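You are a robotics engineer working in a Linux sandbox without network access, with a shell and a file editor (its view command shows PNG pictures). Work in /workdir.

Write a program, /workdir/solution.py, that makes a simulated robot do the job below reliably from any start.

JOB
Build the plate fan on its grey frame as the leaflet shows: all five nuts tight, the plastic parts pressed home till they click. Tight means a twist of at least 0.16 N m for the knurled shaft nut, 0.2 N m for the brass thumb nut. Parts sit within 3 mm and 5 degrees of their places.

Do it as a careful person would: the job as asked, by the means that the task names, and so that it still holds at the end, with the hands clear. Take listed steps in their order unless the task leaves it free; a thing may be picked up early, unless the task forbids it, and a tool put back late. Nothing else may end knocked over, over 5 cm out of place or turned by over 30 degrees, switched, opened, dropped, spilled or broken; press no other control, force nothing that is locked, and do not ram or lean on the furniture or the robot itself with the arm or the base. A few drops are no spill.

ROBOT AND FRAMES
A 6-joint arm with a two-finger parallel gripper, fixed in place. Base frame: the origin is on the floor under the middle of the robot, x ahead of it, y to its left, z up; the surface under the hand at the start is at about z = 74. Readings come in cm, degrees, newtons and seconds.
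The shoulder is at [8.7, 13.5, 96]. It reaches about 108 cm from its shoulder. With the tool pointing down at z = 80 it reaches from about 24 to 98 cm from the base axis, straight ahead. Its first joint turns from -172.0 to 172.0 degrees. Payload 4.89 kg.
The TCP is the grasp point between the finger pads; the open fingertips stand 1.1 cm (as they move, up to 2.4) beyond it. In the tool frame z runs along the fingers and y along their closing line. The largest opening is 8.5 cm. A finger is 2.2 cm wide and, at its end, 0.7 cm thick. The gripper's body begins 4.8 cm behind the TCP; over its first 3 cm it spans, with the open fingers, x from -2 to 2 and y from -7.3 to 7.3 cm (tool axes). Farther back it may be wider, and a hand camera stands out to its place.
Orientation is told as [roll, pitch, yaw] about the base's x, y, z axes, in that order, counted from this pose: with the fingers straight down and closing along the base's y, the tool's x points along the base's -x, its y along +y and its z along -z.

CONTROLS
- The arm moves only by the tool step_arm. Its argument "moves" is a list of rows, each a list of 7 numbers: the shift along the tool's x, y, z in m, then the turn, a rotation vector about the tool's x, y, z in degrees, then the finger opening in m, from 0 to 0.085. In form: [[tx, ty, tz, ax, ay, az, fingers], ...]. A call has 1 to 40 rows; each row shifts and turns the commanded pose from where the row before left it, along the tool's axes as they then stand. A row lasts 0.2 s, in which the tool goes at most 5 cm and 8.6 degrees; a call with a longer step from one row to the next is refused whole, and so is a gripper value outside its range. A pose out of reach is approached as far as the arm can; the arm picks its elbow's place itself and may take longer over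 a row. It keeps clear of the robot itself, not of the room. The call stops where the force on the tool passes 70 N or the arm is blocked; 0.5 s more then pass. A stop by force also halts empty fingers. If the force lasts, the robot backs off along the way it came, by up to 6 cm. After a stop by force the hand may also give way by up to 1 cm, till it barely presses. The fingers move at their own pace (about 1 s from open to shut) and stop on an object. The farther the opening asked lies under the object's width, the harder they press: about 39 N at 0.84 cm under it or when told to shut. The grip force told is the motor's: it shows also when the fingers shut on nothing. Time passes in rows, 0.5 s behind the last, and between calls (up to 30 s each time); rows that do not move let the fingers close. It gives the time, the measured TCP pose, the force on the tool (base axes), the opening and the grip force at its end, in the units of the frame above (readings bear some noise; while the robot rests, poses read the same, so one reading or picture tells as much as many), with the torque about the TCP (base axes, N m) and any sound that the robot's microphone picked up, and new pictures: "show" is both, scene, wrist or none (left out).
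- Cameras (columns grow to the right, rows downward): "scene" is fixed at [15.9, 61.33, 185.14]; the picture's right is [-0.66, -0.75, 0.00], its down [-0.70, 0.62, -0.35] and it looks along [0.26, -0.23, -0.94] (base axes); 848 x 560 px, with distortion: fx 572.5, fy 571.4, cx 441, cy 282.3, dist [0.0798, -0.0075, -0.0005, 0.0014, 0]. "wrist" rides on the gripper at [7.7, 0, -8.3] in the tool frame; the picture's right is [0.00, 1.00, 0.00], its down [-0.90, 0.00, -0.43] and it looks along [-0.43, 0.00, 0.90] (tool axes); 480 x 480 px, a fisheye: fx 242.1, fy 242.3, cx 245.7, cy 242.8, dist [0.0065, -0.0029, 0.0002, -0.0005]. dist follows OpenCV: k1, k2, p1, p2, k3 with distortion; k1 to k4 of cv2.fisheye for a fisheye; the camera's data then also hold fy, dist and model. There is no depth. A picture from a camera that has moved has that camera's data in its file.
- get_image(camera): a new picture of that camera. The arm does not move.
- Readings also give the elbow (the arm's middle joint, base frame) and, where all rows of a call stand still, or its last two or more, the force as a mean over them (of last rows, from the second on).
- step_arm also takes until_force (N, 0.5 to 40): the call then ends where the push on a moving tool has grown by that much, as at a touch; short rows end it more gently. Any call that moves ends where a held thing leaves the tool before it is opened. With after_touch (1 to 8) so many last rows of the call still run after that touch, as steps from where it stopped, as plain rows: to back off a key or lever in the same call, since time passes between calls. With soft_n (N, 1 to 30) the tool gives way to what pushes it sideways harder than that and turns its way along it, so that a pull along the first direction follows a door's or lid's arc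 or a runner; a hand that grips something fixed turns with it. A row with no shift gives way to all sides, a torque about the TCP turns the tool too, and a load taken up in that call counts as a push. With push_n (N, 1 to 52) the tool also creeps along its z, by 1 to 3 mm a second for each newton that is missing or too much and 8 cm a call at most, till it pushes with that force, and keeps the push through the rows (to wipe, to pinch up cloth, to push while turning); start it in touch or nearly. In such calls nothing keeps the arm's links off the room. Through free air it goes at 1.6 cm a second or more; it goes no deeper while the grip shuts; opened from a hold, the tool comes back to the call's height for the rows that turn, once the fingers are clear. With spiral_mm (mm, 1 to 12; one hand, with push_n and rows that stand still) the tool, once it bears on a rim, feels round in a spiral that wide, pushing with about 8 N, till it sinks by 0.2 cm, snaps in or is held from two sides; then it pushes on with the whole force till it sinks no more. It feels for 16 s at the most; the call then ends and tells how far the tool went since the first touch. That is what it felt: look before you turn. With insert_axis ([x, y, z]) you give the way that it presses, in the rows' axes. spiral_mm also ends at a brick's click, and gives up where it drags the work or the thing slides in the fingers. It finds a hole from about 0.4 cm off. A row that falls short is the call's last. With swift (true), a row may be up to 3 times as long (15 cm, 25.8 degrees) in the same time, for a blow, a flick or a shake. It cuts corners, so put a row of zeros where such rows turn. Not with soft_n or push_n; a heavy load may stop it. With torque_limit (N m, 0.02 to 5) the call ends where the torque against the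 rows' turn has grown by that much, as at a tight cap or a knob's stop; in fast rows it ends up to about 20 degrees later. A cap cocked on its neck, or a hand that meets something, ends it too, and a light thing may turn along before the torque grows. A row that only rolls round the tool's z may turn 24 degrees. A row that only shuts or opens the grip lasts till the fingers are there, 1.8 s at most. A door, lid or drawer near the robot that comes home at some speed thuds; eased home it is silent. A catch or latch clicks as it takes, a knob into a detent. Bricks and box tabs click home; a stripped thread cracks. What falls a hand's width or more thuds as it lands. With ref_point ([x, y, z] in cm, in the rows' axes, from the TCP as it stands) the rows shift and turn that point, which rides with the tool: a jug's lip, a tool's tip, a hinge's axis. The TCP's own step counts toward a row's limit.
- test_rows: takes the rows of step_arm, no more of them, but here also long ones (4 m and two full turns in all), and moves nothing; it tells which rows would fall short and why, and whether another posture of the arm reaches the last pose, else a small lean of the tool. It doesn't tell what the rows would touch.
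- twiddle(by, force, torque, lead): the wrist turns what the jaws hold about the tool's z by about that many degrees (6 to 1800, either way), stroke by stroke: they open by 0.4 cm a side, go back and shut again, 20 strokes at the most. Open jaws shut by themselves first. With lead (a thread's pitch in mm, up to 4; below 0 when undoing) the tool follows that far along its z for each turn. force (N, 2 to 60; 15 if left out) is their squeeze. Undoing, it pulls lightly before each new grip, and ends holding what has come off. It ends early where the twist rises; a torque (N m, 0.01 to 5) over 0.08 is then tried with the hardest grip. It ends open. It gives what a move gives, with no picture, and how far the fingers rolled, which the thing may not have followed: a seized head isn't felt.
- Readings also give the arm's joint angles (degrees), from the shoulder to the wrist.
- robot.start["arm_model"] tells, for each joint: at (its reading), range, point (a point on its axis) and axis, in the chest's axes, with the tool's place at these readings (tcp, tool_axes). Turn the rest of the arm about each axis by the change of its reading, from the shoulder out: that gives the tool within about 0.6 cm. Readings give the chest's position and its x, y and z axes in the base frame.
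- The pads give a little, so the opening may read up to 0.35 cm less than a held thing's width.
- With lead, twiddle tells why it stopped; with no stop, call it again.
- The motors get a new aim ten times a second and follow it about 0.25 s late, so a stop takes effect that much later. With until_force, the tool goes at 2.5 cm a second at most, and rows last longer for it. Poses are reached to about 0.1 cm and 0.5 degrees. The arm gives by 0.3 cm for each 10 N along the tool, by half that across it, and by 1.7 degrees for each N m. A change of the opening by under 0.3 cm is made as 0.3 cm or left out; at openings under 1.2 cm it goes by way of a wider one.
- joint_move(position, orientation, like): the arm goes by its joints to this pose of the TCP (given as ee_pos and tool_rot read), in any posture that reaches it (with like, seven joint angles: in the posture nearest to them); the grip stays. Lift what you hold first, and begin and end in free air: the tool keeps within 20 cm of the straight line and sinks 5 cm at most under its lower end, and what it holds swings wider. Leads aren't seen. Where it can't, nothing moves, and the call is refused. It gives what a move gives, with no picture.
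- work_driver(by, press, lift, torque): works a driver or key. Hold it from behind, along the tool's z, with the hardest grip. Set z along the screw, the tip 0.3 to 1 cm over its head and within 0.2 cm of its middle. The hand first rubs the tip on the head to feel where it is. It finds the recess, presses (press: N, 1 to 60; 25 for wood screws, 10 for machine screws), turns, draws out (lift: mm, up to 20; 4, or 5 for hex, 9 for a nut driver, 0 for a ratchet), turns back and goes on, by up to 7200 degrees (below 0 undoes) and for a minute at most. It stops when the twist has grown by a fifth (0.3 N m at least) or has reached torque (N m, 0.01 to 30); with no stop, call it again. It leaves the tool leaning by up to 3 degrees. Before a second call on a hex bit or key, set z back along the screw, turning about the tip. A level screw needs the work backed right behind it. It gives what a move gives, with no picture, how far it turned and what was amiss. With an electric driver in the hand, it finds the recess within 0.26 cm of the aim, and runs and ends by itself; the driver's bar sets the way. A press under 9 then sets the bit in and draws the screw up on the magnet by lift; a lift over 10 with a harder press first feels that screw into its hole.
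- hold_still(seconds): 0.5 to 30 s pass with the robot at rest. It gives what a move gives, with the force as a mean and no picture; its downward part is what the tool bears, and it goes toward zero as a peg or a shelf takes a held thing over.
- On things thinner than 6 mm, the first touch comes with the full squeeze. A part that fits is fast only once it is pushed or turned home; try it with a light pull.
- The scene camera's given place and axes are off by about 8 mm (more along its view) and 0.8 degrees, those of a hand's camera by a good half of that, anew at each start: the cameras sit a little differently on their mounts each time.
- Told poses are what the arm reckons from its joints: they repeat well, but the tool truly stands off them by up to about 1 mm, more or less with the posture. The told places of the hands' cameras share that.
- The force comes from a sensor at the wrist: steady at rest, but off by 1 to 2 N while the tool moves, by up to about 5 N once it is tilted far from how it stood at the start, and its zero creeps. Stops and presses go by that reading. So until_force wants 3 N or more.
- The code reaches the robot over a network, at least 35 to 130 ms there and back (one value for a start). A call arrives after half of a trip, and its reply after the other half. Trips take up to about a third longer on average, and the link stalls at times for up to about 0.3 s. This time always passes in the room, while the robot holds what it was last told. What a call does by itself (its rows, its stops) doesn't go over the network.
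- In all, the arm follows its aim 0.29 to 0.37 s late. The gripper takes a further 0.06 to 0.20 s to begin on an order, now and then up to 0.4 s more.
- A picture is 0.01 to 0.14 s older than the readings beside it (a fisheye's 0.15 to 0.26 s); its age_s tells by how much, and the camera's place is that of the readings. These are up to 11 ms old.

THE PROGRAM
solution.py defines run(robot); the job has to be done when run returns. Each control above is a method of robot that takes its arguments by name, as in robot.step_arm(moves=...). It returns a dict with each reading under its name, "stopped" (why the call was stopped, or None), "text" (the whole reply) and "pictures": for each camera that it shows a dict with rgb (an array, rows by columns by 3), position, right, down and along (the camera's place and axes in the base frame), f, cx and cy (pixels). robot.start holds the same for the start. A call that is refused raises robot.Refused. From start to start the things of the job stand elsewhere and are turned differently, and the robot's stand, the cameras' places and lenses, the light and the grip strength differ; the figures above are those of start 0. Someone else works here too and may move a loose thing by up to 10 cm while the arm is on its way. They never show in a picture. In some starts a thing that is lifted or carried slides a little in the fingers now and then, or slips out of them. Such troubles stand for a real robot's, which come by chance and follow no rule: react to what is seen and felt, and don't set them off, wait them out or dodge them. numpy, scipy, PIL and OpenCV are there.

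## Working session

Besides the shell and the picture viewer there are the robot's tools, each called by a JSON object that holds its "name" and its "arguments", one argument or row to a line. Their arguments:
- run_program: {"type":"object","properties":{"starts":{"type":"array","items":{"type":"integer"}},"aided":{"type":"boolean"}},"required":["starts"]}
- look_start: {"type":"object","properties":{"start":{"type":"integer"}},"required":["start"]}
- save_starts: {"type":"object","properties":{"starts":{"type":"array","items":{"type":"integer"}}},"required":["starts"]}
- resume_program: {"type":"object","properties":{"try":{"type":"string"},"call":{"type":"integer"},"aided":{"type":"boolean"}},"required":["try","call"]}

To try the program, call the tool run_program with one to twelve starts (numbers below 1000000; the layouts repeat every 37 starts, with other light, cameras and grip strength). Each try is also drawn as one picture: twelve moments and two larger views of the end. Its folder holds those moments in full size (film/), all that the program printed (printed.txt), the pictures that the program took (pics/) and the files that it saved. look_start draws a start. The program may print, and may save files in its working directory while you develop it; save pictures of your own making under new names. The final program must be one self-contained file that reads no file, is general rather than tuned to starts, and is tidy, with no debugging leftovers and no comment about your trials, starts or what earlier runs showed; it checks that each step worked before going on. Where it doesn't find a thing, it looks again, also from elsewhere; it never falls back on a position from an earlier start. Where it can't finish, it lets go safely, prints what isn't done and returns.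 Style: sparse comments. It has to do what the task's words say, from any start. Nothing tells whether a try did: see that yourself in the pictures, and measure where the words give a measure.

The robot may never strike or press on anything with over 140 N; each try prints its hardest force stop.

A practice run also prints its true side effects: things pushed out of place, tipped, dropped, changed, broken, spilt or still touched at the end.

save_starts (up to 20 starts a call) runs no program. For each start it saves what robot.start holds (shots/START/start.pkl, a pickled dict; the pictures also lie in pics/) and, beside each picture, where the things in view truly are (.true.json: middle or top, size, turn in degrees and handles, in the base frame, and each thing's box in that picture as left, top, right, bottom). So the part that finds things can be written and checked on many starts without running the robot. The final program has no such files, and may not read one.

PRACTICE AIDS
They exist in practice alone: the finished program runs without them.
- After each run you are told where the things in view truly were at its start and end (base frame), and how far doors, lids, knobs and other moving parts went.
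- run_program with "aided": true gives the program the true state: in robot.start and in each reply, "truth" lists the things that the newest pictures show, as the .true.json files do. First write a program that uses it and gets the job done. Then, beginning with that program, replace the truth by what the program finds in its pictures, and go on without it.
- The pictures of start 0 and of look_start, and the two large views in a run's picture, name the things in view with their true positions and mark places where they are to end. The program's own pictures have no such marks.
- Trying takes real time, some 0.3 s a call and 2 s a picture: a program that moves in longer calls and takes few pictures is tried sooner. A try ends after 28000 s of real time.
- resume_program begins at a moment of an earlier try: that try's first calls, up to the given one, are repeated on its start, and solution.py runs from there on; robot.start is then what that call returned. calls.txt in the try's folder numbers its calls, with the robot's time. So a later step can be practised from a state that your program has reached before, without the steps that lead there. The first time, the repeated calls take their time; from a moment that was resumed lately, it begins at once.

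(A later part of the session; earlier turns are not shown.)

View /workdir/dev/a.png

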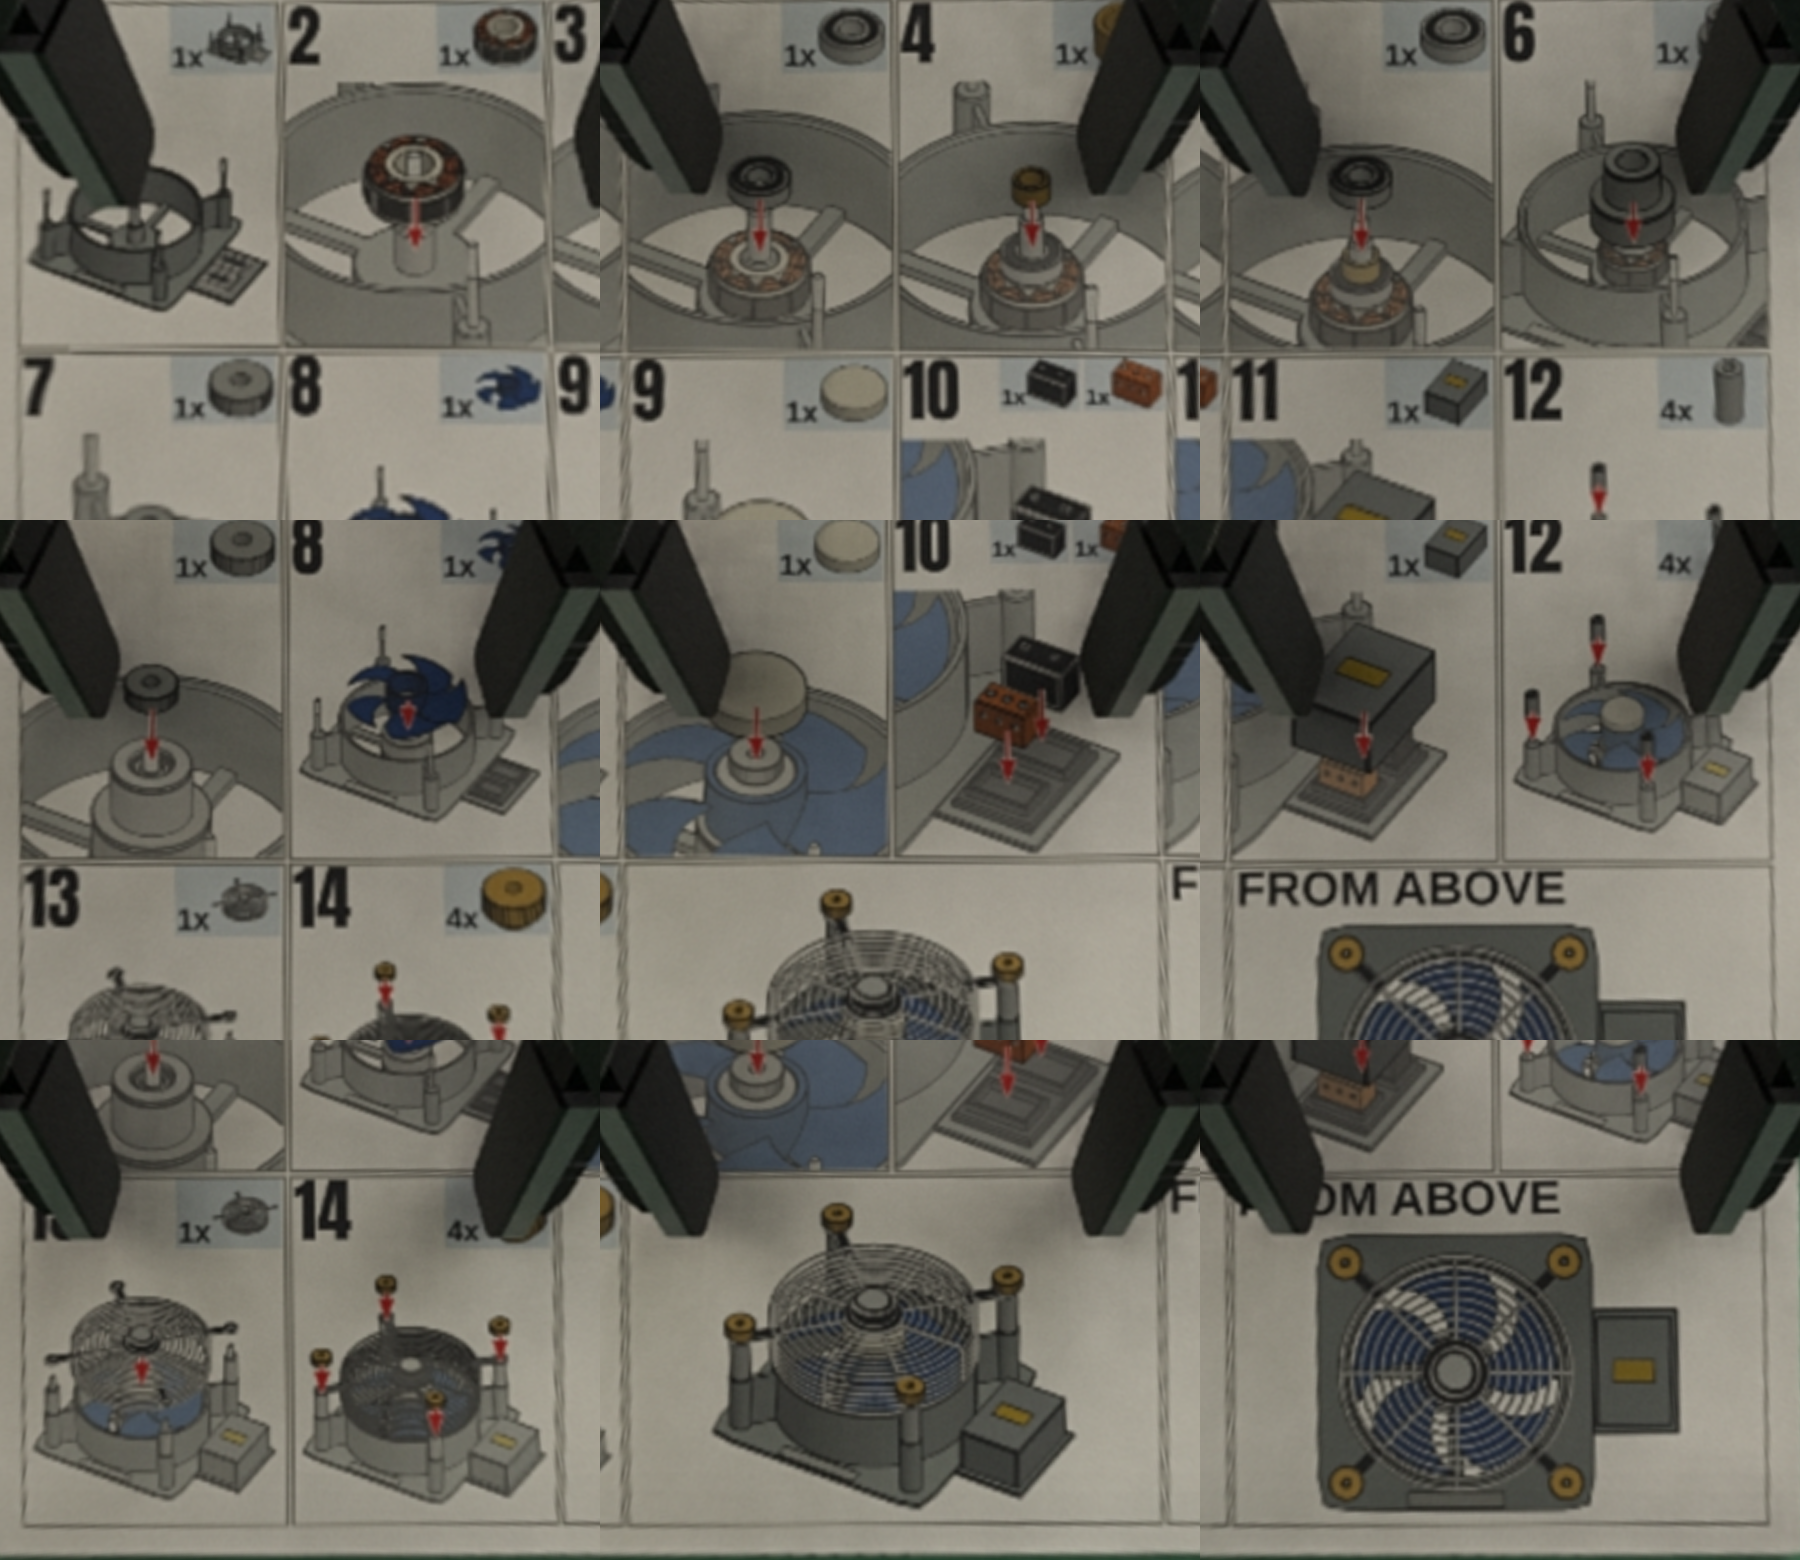

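```bash
cd /workdir; python3 -c "
import json,collections,pickle
S=collections.defaultdict(set)
for i in range(12):
    T={}
    for c in ('scene','wrist'):
        for t in json.load(open(f'shots/{i}/pics/000_{c}.true.json'))['things']:
            T[(t['name'],tuple(t['centre']))]=t
    d=pickle.load(open(f'shots/{i}/start.pkl','rb'))
    print(i,d['ee_pos'],d['tool_rot'],d['joint angles'],d['pictures']['scene']['position'],d['pictures']['scene']['f'],d['pictures']['scene']['rgb'].shape,d['pictures']['wrist']['f'],d['pictures']['wrist']['model'],d['pictures']['wrist']['rgb'].shape)
    print('   ',' | '.join(f\"{t['name'].split()[-1]} {t['centre'][0]:.0f},{t['centre'][1]:.0f}\"+(f\" {t['yaw']:.0f} z{t['foot_top_z']}\" if t['name'].split()[-1] in('frame','guard') else '') for t in T.values()))
    for t in T.values(): S[t['name']].add(tuple(t['size']))
for k,v in S.items(): print(k,v)
from PIL import Image
ims=[Image.open(f'shots/{i}/pics/000_scene.png') for i in range(8,12)]
W=Image.new('RGB',(848*2,560*2))
for k,i in enumerate(ims[:6]): W.paste(i,((k%2)*848,(k//2)*560))
W.save('dev/b.png')
ims=[Image.open(f'shots/{i}/pics/000_wrist.png') for i in range(12)]
W=Image.new('RGB',(480*4,480*3))
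for k,i in enumerate(ims): W.paste(i,((k%4)*480,(k//4)*480))
W.save('dev/a.png')
"
```

```text
0 [55.91, 3.65, 101.41] [0.0, 0.1, 0.0] [-11.3, 1.7, 0.0, 107.5, 109.1, 90.0, -11.3] [ 15.9   61.33 185.14] 572.5 (560, 848, 3) 242.1 fisheye (480, 480, 3)
    frame 52,39 -90 z[74.0, 85.0] | stator 68,28 | bearing 32,67 | bearing 35,19 | spacer 42,58 | rotor 41,4 | sleeve 36,58 | sleeve 34,44 | sleeve 31,48 | sleeve 39,65 | guard 60,66 -1 z[74.0, 79.0] | nut 36,24 | impeller 57,14 | cap 65,-7 | block 38,11 | capacitor 34,30
1 [45.69, 30.5, 109.38] [0.0, 0.1, 0.1] [22.0, -0.9, 0.0, 98.0, 97.1, 90.0, 21.9] [ 32.48  61.64 189.51] 579.6 (560, 848, 3) 242.1 fisheye (480, 480, 3)
    frame 60,33 -86 z[74.0, 85.0] | stator 42,1 | bearing 67,52 | bearing 53,53 | spacer 43,41 | rotor 46,9 | sleeve 51,86 | sleeve 41,27 | sleeve 38,52 | sleeve 58,79 | guard 75,68 117 z[74.0, 79.0] | nut 43,34 | impeller 62,8 | cap 73,-14 | block 43,18 | capacitor 43,53
2 [51.51, 22.11, 100.27] [0.0, 0.0, 0.0] [10.5, 2.9, 0.0, 108.0, 110.9, 90.0, 10.5] [  6.53  44.07 185.49] 710.9 (560, 848, 3) 242.1 fisheye (480, 480, 3)
    frame 55,31 -89 z[74.0, 85.0] | stator 41,6 | bearing 30,58 | bearing 38,47 | spacer 29,14 | rotor 60,-10 | sleeve 35,34 | sleeve 37,62 | sleeve 31,35 | sleeve 36,56 | guard 60,58 68 z[74.0, 79.0] | nut 37,15 | impeller 57,7 | cap 48,-8 | block 38,25 | capacitor 30,51
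3 [12.07, 41.56, 104.47] [0.0, 0.0, 0.0] [63.1, -11.3, 0.0, 114.6, 103.3, 90.0, 63.1] [ 18.66 131.48 180.86] 665.0 (560, 848, 3) 242.1 fisheye (480, 480, 3)
    frame 56,37 -96 z[74.0, 85.0] | stator 39,3 | bearing 34,66 | bearing 75,49 | spacer 44,75 | rotor 40,15 | sleeve 34,38 | sleeve 50,80 | sleeve 48,55 | sleeve 46,71 | guard 65,68 -76 z[74.0, 79.0] | nut 38,32 | impeller 60,14 | cap 72,-7 | block 66,-0 | capacitor 41,42
4 [14.82, 59.43, 102.26] [0.0, 0.0, 0.0] [68.7, 14.8, 0.0, 91.0, 105.8, 90.0, 68.7] [ 22.75  69.41 180.68] 490.1 (560, 848, 3) 242.1 fisheye (480, 480, 3)
    frame 60,44 90 z[74.0, 85.0] | stator 36,9 | bearing 33,83 | bearing 44,29 | spacer 47,18 | rotor 53,-0 | sleeve 33,70 | sleeve 35,87 | sleeve 43,52 | sleeve 40,65 | guard 57,72 89 z[74.0, 79.0] | nut 30,58 | impeller 58,21 | cap 41,-4 | block 34,20 | capacitor 42,38
5 [20.66, 49.76, 109.02] [0.0, 0.0, 0.0] [58.6, 1.7, 0.0, 96.0, 97.7, 90.0, 58.6] [ 17.02 113.66 159.3 ] 545.6 (560, 848, 3) 242.1 fisheye (480, 480, 3)
    frame 52,39 -91 z[74.0, 85.0] | stator 52,1 | bearing 46,61 | bearing 36,42 | spacer 29,31 | rotor 41,11 | sleeve 33,38 | sleeve 39,51 | sleeve 31,73 | sleeve 35,72 | guard 56,78 79 z[74.0, 79.0] | nut 30,25 | impeller 54,16 | cap 36,-2 | block 29,43 | capacitor 54,58
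6 [52.8, 25.94, 108.93] [0.0, 0.0, 0.0] [14.5, 4.0, 0.0, 93.7, 97.7, 90.0, 14.5] [ 38.66 -10.24 190.59] 667.1 (560, 848, 3) 242.1 fisheye (480, 480, 3)
    frame 62,-22 -142 z[74.0, 85.0] | stator 38,-22 | bearing 66,3 | bearing 41,-15 | spacer 61,-0 | rotor 27,-42 | sleeve 59,4 | sleeve 70,-4 | sleeve 73,2 | sleeve 66,10 | guard 92,1 -30 z[74.0, 79.0] | nut 39,-34 | impeller 47,-46 | cap 27,-56 | block 33,-27 | capacitor 54,-9
7 [4.36, 56.82, 109.27] [0.1, 0.0, 0.0] [78.0, 8.5, 0.0, 88.2, 96.7, 90.0, 78.0] [ 31.56  22.38 188.6 ] 649.8 (560, 848, 3) 242.1 fisheye (480, 480, 3)
    frame 51,57 -45 z[74.0, 85.0] | stator 63,30 | bearing 20,64 | bearing 33,53 | spacer 56,72 | rotor 67,17 | sleeve 42,77 | sleeve 24,54 | sleeve 34,46 | sleeve 20,78 | guard 31,90 -31 z[74.0, 79.0] | nut 27,51 | impeller 75,43 | cap 52,35 | block 45,40 | capacitor 13,80
8 [19.63, 43.8, 102.57] [0.0, 0.0, 0.0] [55.7, -4.8, 0.0, 112.0, 107.2, 90.0, 55.7] [ 34.45  27.84 186.77] 743.1 (560, 848, 3) 242.1 fisheye (480, 480, 3)
    frame 61,32 -1 z[74.0, 85.0] | stator 55,-12 | bearing 52,11 | bearing 42,16 | spacer 50,62 | rotor 52,4 | sleeve 73,46 | sleeve 70,74 | sleeve 48,68 | sleeve 42,59 | guard 64,60 -90 z[74.0, 79.0] | nut 50,17 | impeller 69,9 | cap 43,5 | block 49,48 | capacitor 44,41
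9 [7.08, 52.52, 104.75] [0.0, 0.0, 0.0] [74.0, 3.7, 0.0, 100.2, 103.9, 90.0, 74.0] [ 39.94  44.28 188.95] 714.4 (560, 848, 3) 242.1 fisheye (480, 480, 3)
    frame 71,53 -91 z[74.0, 85.0] | stator 48,28 | bearing 55,52 | bearing 44,78 | spacer 55,32 | rotor 57,24 | sleeve 48,51 | sleeve 58,66 | sleeve 50,78 | sleeve 55,62 | guard 69,79 -87 z[74.0, 79.0] | nut 46,18 | impeller 71,30 | cap 56,11 | block 64,19 | capacitor 47,84
10 [53.2, 13.11, 104.44] [0.0, 0.0, 0.0] [-0.4, -1.1, 0.0, 105.7, 104.6, 90.0, -0.3] [ 13.32  31.72 190.43] 712.1 (560, 848, 3) 242.1 fisheye (480, 480, 3)
    frame 52,37 2 z[74.0, 85.0] | stator 48,17 | bearing 46,55 | bearing 38,61 | spacer 38,74 | rotor 39,-5 | sleeve 46,84 | sleeve 51,76 | sleeve 45,65 | sleeve 34,87 | guard 67,66 32 z[74.0, 79.0] | nut 59,20 | impeller 60,9 | cap 49,-9 | block 60,-8 | capacitor 51,63
11 [55.84, 5.84, 109.67] [0.1, 0.0, 0.0] [-8.8, -0.8, 0.0, 97.6, 96.8, 89.9, -8.8] [ 12.34  36.15 181.93] 662.2 (560, 848, 3) 242.1 fisheye (480, 480, 3)
    frame 51,49 -90 z[74.0, 85.0] | stator 32,49 | bearing 32,60 | bearing 35,12 | spacer 65,43 | rotor 43,19 | sleeve 42,72 | sleeve 34,55 | sleeve 30,80 | sleeve 41,67 | guard 58,75 84 z[74.0, 79.0] | nut 30,68 | impeller 63,25 | cap 35,21 | block 29,20 | capacitor 36,71
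plate fan frame {(26.2, 20.0, 11.0)}
small stator {(5.2, 5.2, 2.4)}
sealed bearing {(3.2, 3.2, 1.0)}
brass spacer {(1.9, 1.9, 1.2)}
small rotor {(6.1, 6.1, 5.7)}
guard sleeve {(1.6, 1.6, 3.6)}
small wire guard {(17.8, 17.8, 5.0)}
knurled shaft nut {(2.7, 2.7, 1.5)}
blue impeller {(14.5, 14.8, 3.2)}
white nose cap {(5.2, 5.2, 2.0)}
terminal block {(3.0, 1.8, 2.2)}
small capacitor {(3.6, 2.0, 2.6)}
```

View /workdir/dev/b.png

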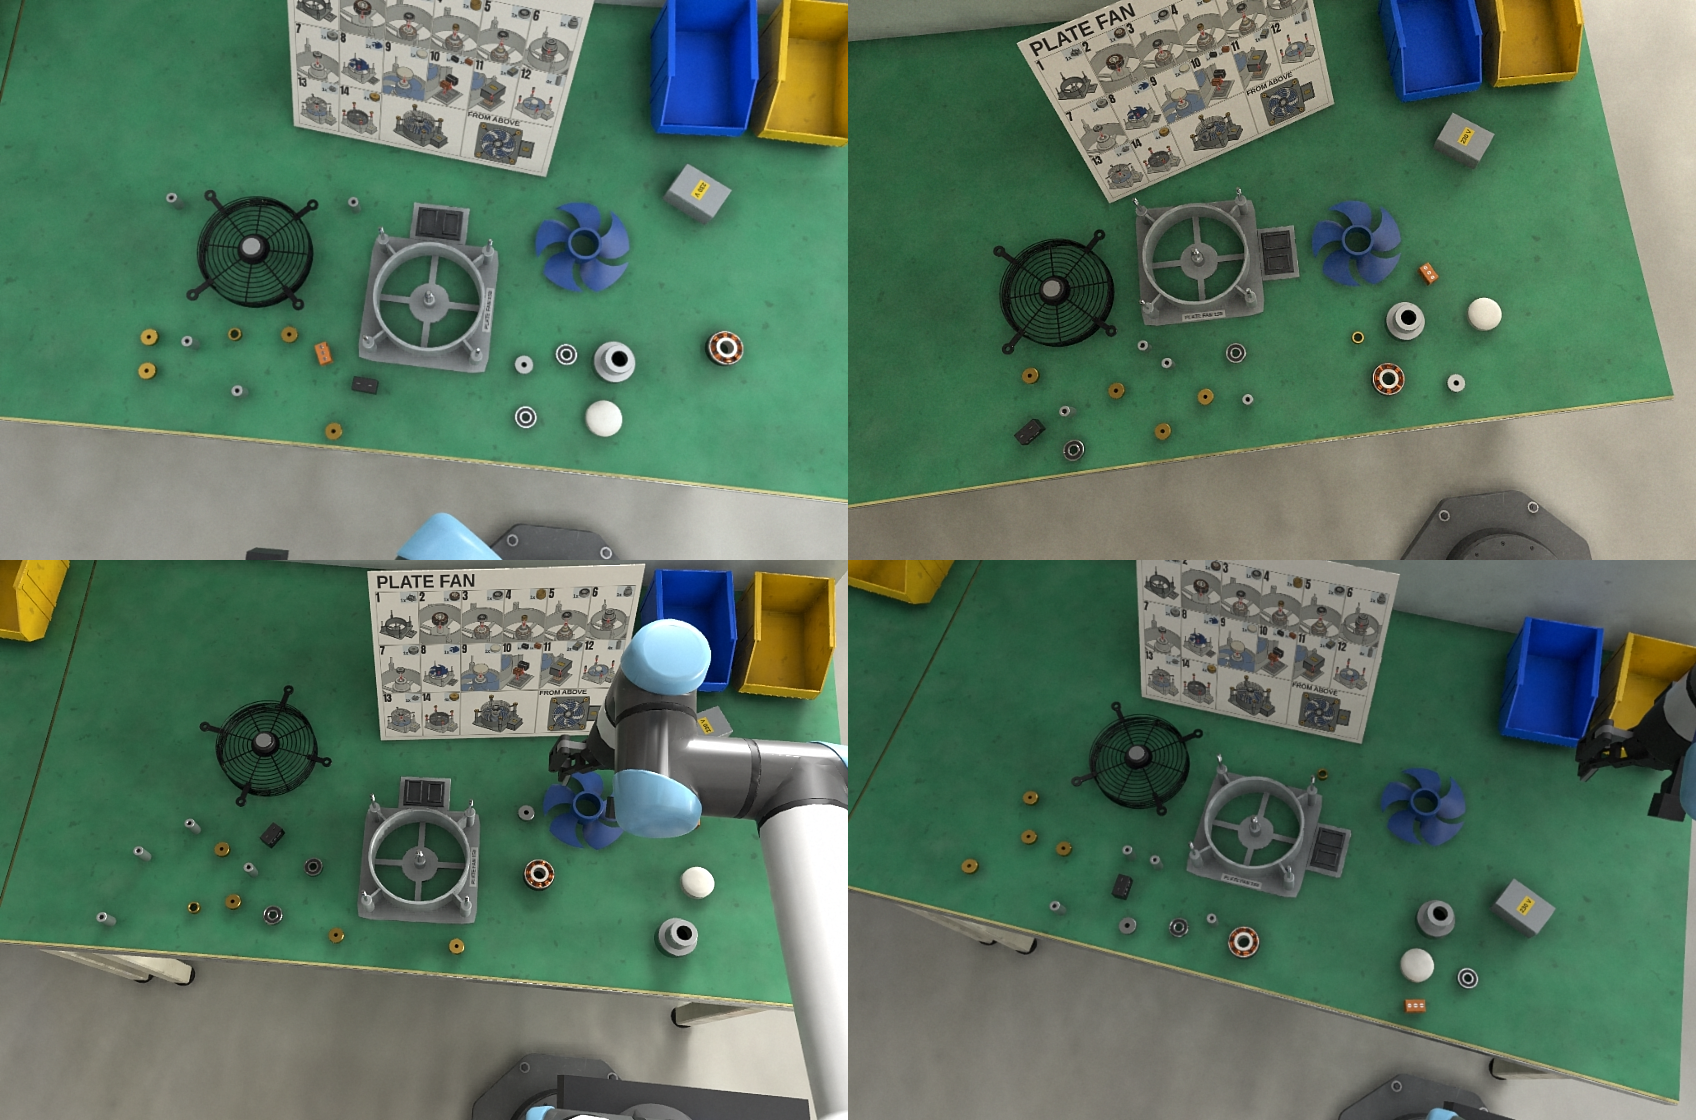

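View /workdir/dev/a.png

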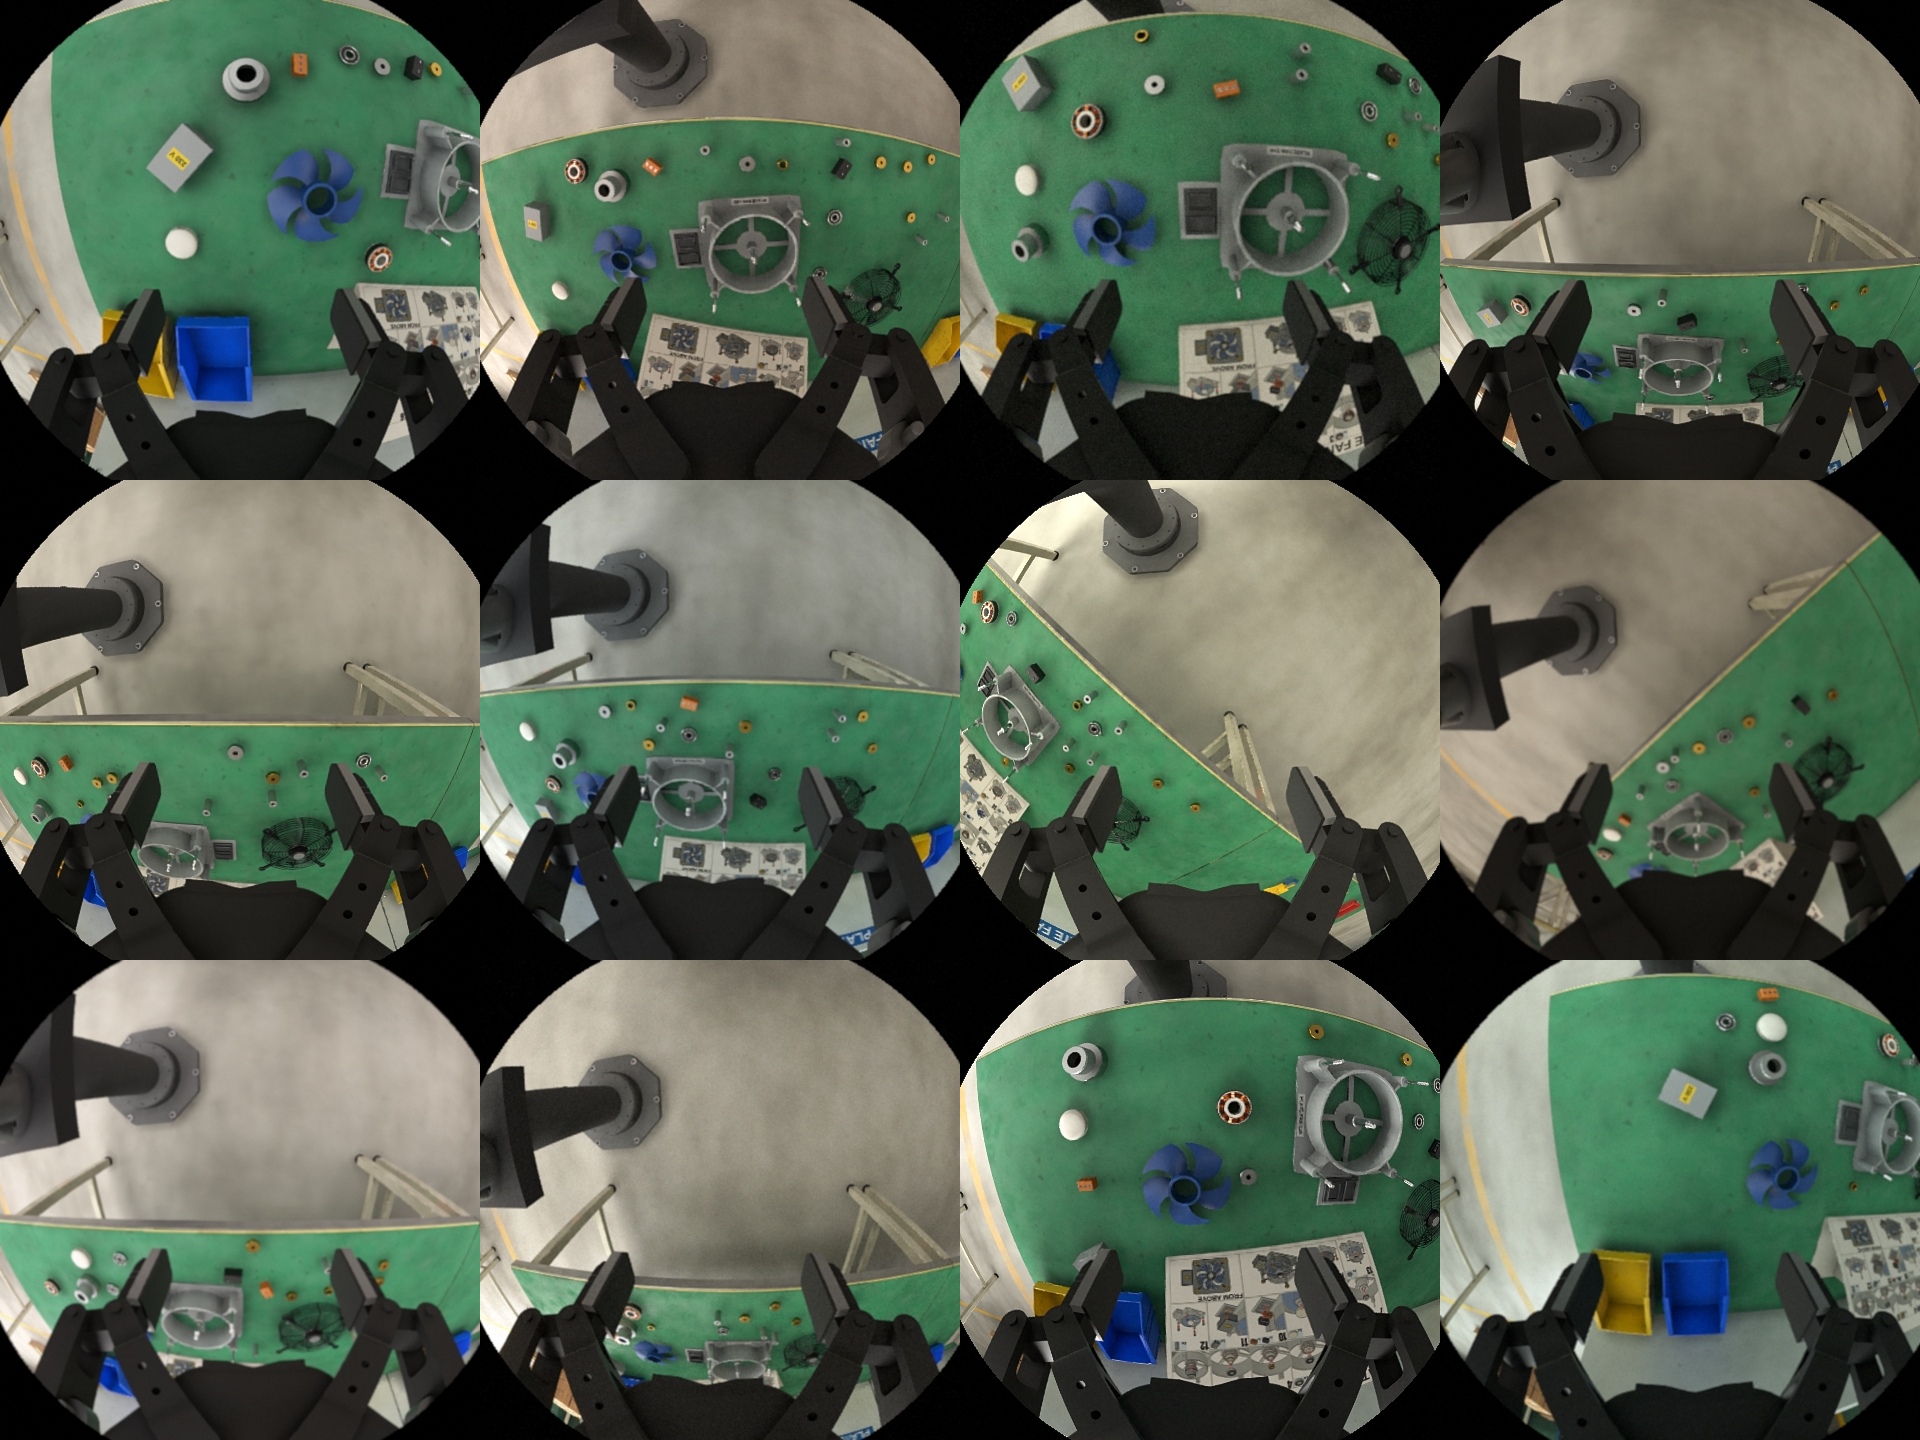

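```bash
cd /workdir; python3 -c "
import json,pickle,numpy as np
for i in range(12):
    d=pickle.load(open(f'shots/{i}/start.pkl','rb'))
    m=d['arm_model']; p=np.array(m['point'])
    T=json.load(open(f'shots/{i}/pics/000_scene.true.json'))['things']
    r=sorted([(round(float(np.hypot(t['centre'][0]-p[0][0],t['centre'][1]-p[0][1]))),t['name'].split()[-1]) for t in T])
    print(i,p[0],d['chest position'],np.round(np.linalg.norm(np.diff(np.vstack([p,m['tcp']]),axis=0),axis=1),2),r[:2],r[-4:])
    w=d['pictures']['wrist']
    from scipy.spatial.transform import Rotation as Rot
    R=Rot.from_euler('xyz',d['tool_rot'],degrees=True).as_matrix()@np.diag([-1,1,-1])
    print('    ',np.round(R.T@(w['position']-d['ee_pos']),2),np.round(R.T@w['along'],3),np.round(R.T@w['right'],3),w['f'],w['cx'],w['cy'],w['dist'])
"
cat > solution.py <<'E'
import sys,os
sys.path.insert(0,'/workdir/dev')
def run(robot):
    from arm0 import Arm,rpy,np
    import geo
    a=Arm(robot)
    T={}
    for t in robot.start['truth']: T.setdefault(t['name'].split()[-1],np.array(t['centre']))
    T['cover']=np.array([51.3,-5.2,75.9])
    T['thumb']=geo.onz(robot.start['pictures']['scene'],[(482,328)],75)[0]
    T['bearing']=np.array([35,18.6,74.5])
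    T['shaft']=np.array([52.4,42.0,81]); T['box']=np.array([52.4,28.5,76]); T['post']=np.array([44.4,50,81])
    for n in ['cap','cover','rotor','block','bearing','nut','capacitor','thumb','sleeve','spacer','guard','post','shaft','box','stator','impeller']:
        c=T[n]
        for k,(yaw,dx,h) in enumerate([(0,0,8),(90,-5,8)]):
            R=rpy(0,0,yaw)
            z=c[2]+h if n not in('box','stator') else 88
            if n in('thumb','sleeve','capacitor','spacer') : z=max(z,84)
            a.go([*a.p[:2],92])
            p=np.array([c[0],c[1],z])+R@np.array([dx,0,0])
            a.go([*p[:2],92],R); a.go(p,R,until_force=10)
            robot.hold_still(seconds=.5)
            a.pic(f'{n}{k}')
E
```

```text
0 [6. 0. 0.] [0.01, 0.01, 95.98] [13.8   0.   44.47 39.2  12.7  14.14 14.21] [(34, 'bearing'), (34, 'block')] [(68, 'stator'), (72, 'bearing'), (73, 'sleeve'), (85, 'guard')]
     [ 7.68 -0.07 -8.38] [-0.431 -0.     0.903] [0. 1. 0.] 242.1 245.7 242.8 [ 0.0065 -0.0029  0.0002 -0.0005]
1 [6. 0. 0.] [0.02, 0.01, 96.01] [13.8   0.   44.48 39.2  12.7  14.14 14.2 ] [(37, 'stator'), (41, 'block')] [(80, 'bearing'), (95, 'sleeve'), (97, 'guard'), (97, 'sleeve')]
     [ 7.61 -0.05 -8.42] [-0.432 -0.001  0.902] [0.001 1.    0.001] 242.1 245.7 242.8 [ 0.0065 -0.0029  0.0002 -0.0005]
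2 [6. 0. 0.] [0.01, 0.01, 96.0] [13.8   0.   44.47 39.2  12.7  14.13 14.21] [(27, 'spacer'), (35, 'nut')] [(63, 'bearing'), (64, 'sleeve'), (69, 'sleeve'), (79, 'guard')]
     [ 7.59  0.03 -8.36] [-0.43   0.002  0.903] [ 0.     1.    -0.002] 242.1 245.7 242.8 [ 0.0065 -0.0029  0.0002 -0.0005]
3 [6. 0. 0.] [-0.01, 0.01, 96.0] [13.8   0.   44.47 39.2  12.7  14.15 14.2 ] [(33, 'stator'), (37, 'rotor')] [(84, 'spacer'), (85, 'bearing'), (90, 'guard'), (92, 'sleeve')]
     [ 7.65  0.04 -8.37] [-0.43  -0.001  0.903] [-0.     1.     0.001] 242.1 245.7 242.8 [ 0.0065 -0.0029  0.0002 -0.0005]
4 [6. 0. 0.] [0.01, -0.02, 96.0] [13.8   0.   44.47 39.2  12.7  14.14 14.2 ] [(32, 'stator'), (35, 'block')] [(75, 'sleeve'), (87, 'bearing'), (88, 'guard'), (92, 'sleeve')]
     [ 7.76  0.   -8.34] [-0.43   0.001  0.903] [ 0.002  1.    -0.   ] 242.1 245.7 242.8 [ 0.0065 -0.0029  0.0002 -0.0005]
5 [6. 0. 0.] [0.0, -0.02, 95.99] [13.8   0.   44.47 39.2  12.7  14.14 14.21] [(30, 'cap'), (35, 'nut')] [(75, 'capacitor'), (77, 'sleeve'), (78, 'sleeve'), (93, 'guard')]
     [ 7.61 -0.06 -8.41] [-0.431  0.     0.902] [ 0.001  1.    -0.   ] 242.1 245.7 242.8 [ 0.0065 -0.0029  0.0002 -0.0005]
6 [6. 0. 0.] [-0.01, 0.0, 95.99] [13.8   0.   44.47 39.2  12.7  14.14 14.2 ] [(38, 'bearing'), (38, 'block')] [(62, 'impeller'), (64, 'sleeve'), (67, 'sleeve'), (86, 'guard')]
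     [ 7.69 -0.07 -8.38] [-0.431  0.     0.902] [0.002 1.    0.001] 242.1 245.7 242.8 [ 0.0065 -0.0029  0.0002 -0.0005]
7 [6. 0. 0.] [0.0, -0.02, 96.0] [13.8   0.   44.47 39.19 12.71 14.14 14.21] [(54, 'sleeve'), (55, 'nut')] [(81, 'impeller'), (85, 'sleeve'), (87, 'spacer'), (93, 'guard')]
     [ 7.69  0.07 -8.4 ] [-0.43   0.     0.903] [0. 1. 0.] 242.1 245.7 242.8 [ 0.0065 -0.0029  0.0002 -0.0005]
8 [6. 0. 0.] [-0.01, -0.02, 95.99] [13.8   0.   44.47 39.2  12.7  14.14 14.2 ] [(37, 'cap'), (40, 'bearing')] [(80, 'sleeve'), (81, 'sleeve'), (83, 'guard'), (98, 'sleeve')]
     [ 7.62  0.05 -8.36] [-0.43  -0.001  0.902] [0.    1.    0.002] 242.1 245.7 242.8 [ 0.0065 -0.0029  0.0002 -0.0005]
9 [6. 0. 0.] [-0.02, 0.01, 96.0] [13.8   0.   44.47 39.2  12.69 14.14 14.21] [(44, 'nut'), (51, 'stator')] [(87, 'bearing'), (90, 'sleeve'), (94, 'capacitor'), (101, 'guard')]
     [ 7.74 -0.06 -8.44] [-0.431 -0.     0.902] [-0.  1.  0.] 242.1 245.7 242.8 [ 0.0065 -0.0029  0.0002 -0.0005]
10 [6. 0. 0.] [-0.02, 0.02, 96.01] [13.8   0.   44.47 39.19 12.7  14.14 14.21] [(33, 'rotor'), (44, 'cap')] [(89, 'sleeve'), (90, 'guard'), (92, 'sleeve'), (93, 'sleeve')]
     [ 7.63  0.   -8.39] [-0.431 -0.001  0.902] [-0.002  1.     0.   ] 242.1 245.7 242.8 [ 0.0065 -0.0029  0.0002 -0.0005]
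11 [6. 0. 0.] [0.0, -0.0, 96.02] [13.8   0.   44.48 39.21 12.7  14.14 14.2 ] [(30, 'block'), (32, 'bearing')] [(77, 'capacitor'), (80, 'sleeve'), (83, 'sleeve'), (92, 'guard')]
     [ 7.63  0.08 -8.37] [-0.432 -0.001  0.902] [-0.     1.     0.001] 242.1 245.7 242.8 [ 0.0065 -0.0029  0.0002 -0.0005]
```

{"name": "run_program", "arguments": {
  "starts": [0],
  "aided": true
}}

```text
start 0: the program ran to its end; ended at 289 s after 160 calls; force stops 0; side effects: none; picture: runs/004_start0/film.png
truly, at the start (base frame, cm): plate fan frame middle [52.4, 38.9, 79.5], turned -90.0 degrees; small stator middle [67.8, 27.6, 75.2], turned 156.0 degrees; sealed bearing middle [32.4, 67.3, 74.5], turned 96.0 degrees; sealed bearing middle [35.0, 18.6, 74.5], turned -179.0 degrees; brass spacer middle [41.5, 57.7, 74.6], turned 90.0 degrees; small rotor middle [40.8, 3.7, 76.9], turned -118.0 degrees; guard sleeve middle [35.6, 57.8, 75.8], turned 22.0 degrees; guard sleeve middle [34.1, 44.0, 75.8], turned 156.0 degrees; guard sleeve middle [31.2, 48.3, 75.8], turned 102.0 degrees; guard sleeve middle [39.3, 64.8, 75.8], turned 145.0 degrees; small wire guard middle [59.5, 66.3, 76.5], turned -1.0 degrees; knurled shaft nut middle [35.9, 23.8, 74.8], turned 87.0 degrees; blue impeller middle [57.3, 14.1, 75.6], turned -88.0 degrees; white nose cap middle [65.0, -6.7, 75.0], turned 142.0 degrees; terminal block middle [38.1, 10.9, 75.1], turned -179.0 degrees; small capacitor middle [34.3, 30.1, 75.3], turned 166.0 degrees
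truly, at the end (base frame, cm): plate fan frame middle [52.4, 38.9, 79.5], turned -90.0 degrees; small stator middle [67.8, 27.6, 75.2], turned 156.0 degrees; sealed bearing middle [32.4, 67.3, 74.5], turned 96.0 degrees; sealed bearing middle [35.0, 18.6, 74.5], turned -179.0 degrees; brass spacer middle [41.5, 57.7, 74.6], turned 90.0 degrees; small rotor middle [40.8, 3.7, 76.9], turned -118.0 degrees; guard sleeve middle [35.6, 57.8, 75.8], turned 22.0 degrees; guard sleeve middle [34.1, 44.0, 75.8], turned 156.0 degrees; guard sleeve middle [31.2, 48.3, 75.8], turned 102.0 degrees; guard sleeve middle [39.3, 64.8, 75.8], turned 145.0 degrees; small wire guard middle [59.5, 66.3, 76.5], turned -1.0 degrees; knurled shaft nut middle [35.9, 23.8, 74.8], turned 87.0 degrees; blue impeller middle [57.3, 14.1, 75.6], turned -88.0 degrees; white nose cap middle [65.0, -6.7, 75.0], turned 142.0 degrees; terminal block middle [38.1, 10.9, 75.1], turned -179.0 degrees; small capacitor middle [34.3, 30.1, 75.3], turned 166.0 degrees
```

```bash
cd /workdir; cat > dev/mont.py <<'E'
import numpy as np, cv2
def mont(ims,n,path,size=None,labels=None):
    if size: ims=[cv2.resize(i,(size,size) if np.isscalar(size) else size,interpolation=cv2.INTER_CUBIC) for i in ims]
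    ims=[np.ascontiguousarray(i if i.ndim==3 else np.dstack([i]*3)).astype('u1') for i in ims]
    h=max(i.shape[0] for i in ims);w=max(i.shape[1] for i in ims)
    M=np.zeros(((len(ims)+n-1)//n*h,n*w,3),'u1')
    for k,i in enumerate(ims):
        i=i.copy()
        if labels: cv2.putText(i,str(labels[k]),(2,12),0,.42,(255,255,0),1,cv2.LINE_AA)
        M[k//n*h:k//n*h+i.shape[0],k%n*w:k%n*w+i.shape[1]]=i
    cv2.imwrite(path,M[...,::-1])
E
cd dev; python3 -c "
from geo import *;from mont import mont
L=lambda n:pickle.load(open(f'../runs/004_start0/{n}.pkl','rb'))['cam']['rgb']
mont([L(n+k)[130:330,145:345] for n in ['cap','cover','rotor','block','bearing','nut','capacitor','thumb','sleeve','spacer'] for k in '0']+[L(n+'0')[130:330,145:345] for n in ['stator','impeller']],4,'a.png',400)
mont([L(n+k) for n in ['guard','post','shaft','box'] for k in '01'][:6],3,'b.png',640)
"
```

```text
(no output)
```

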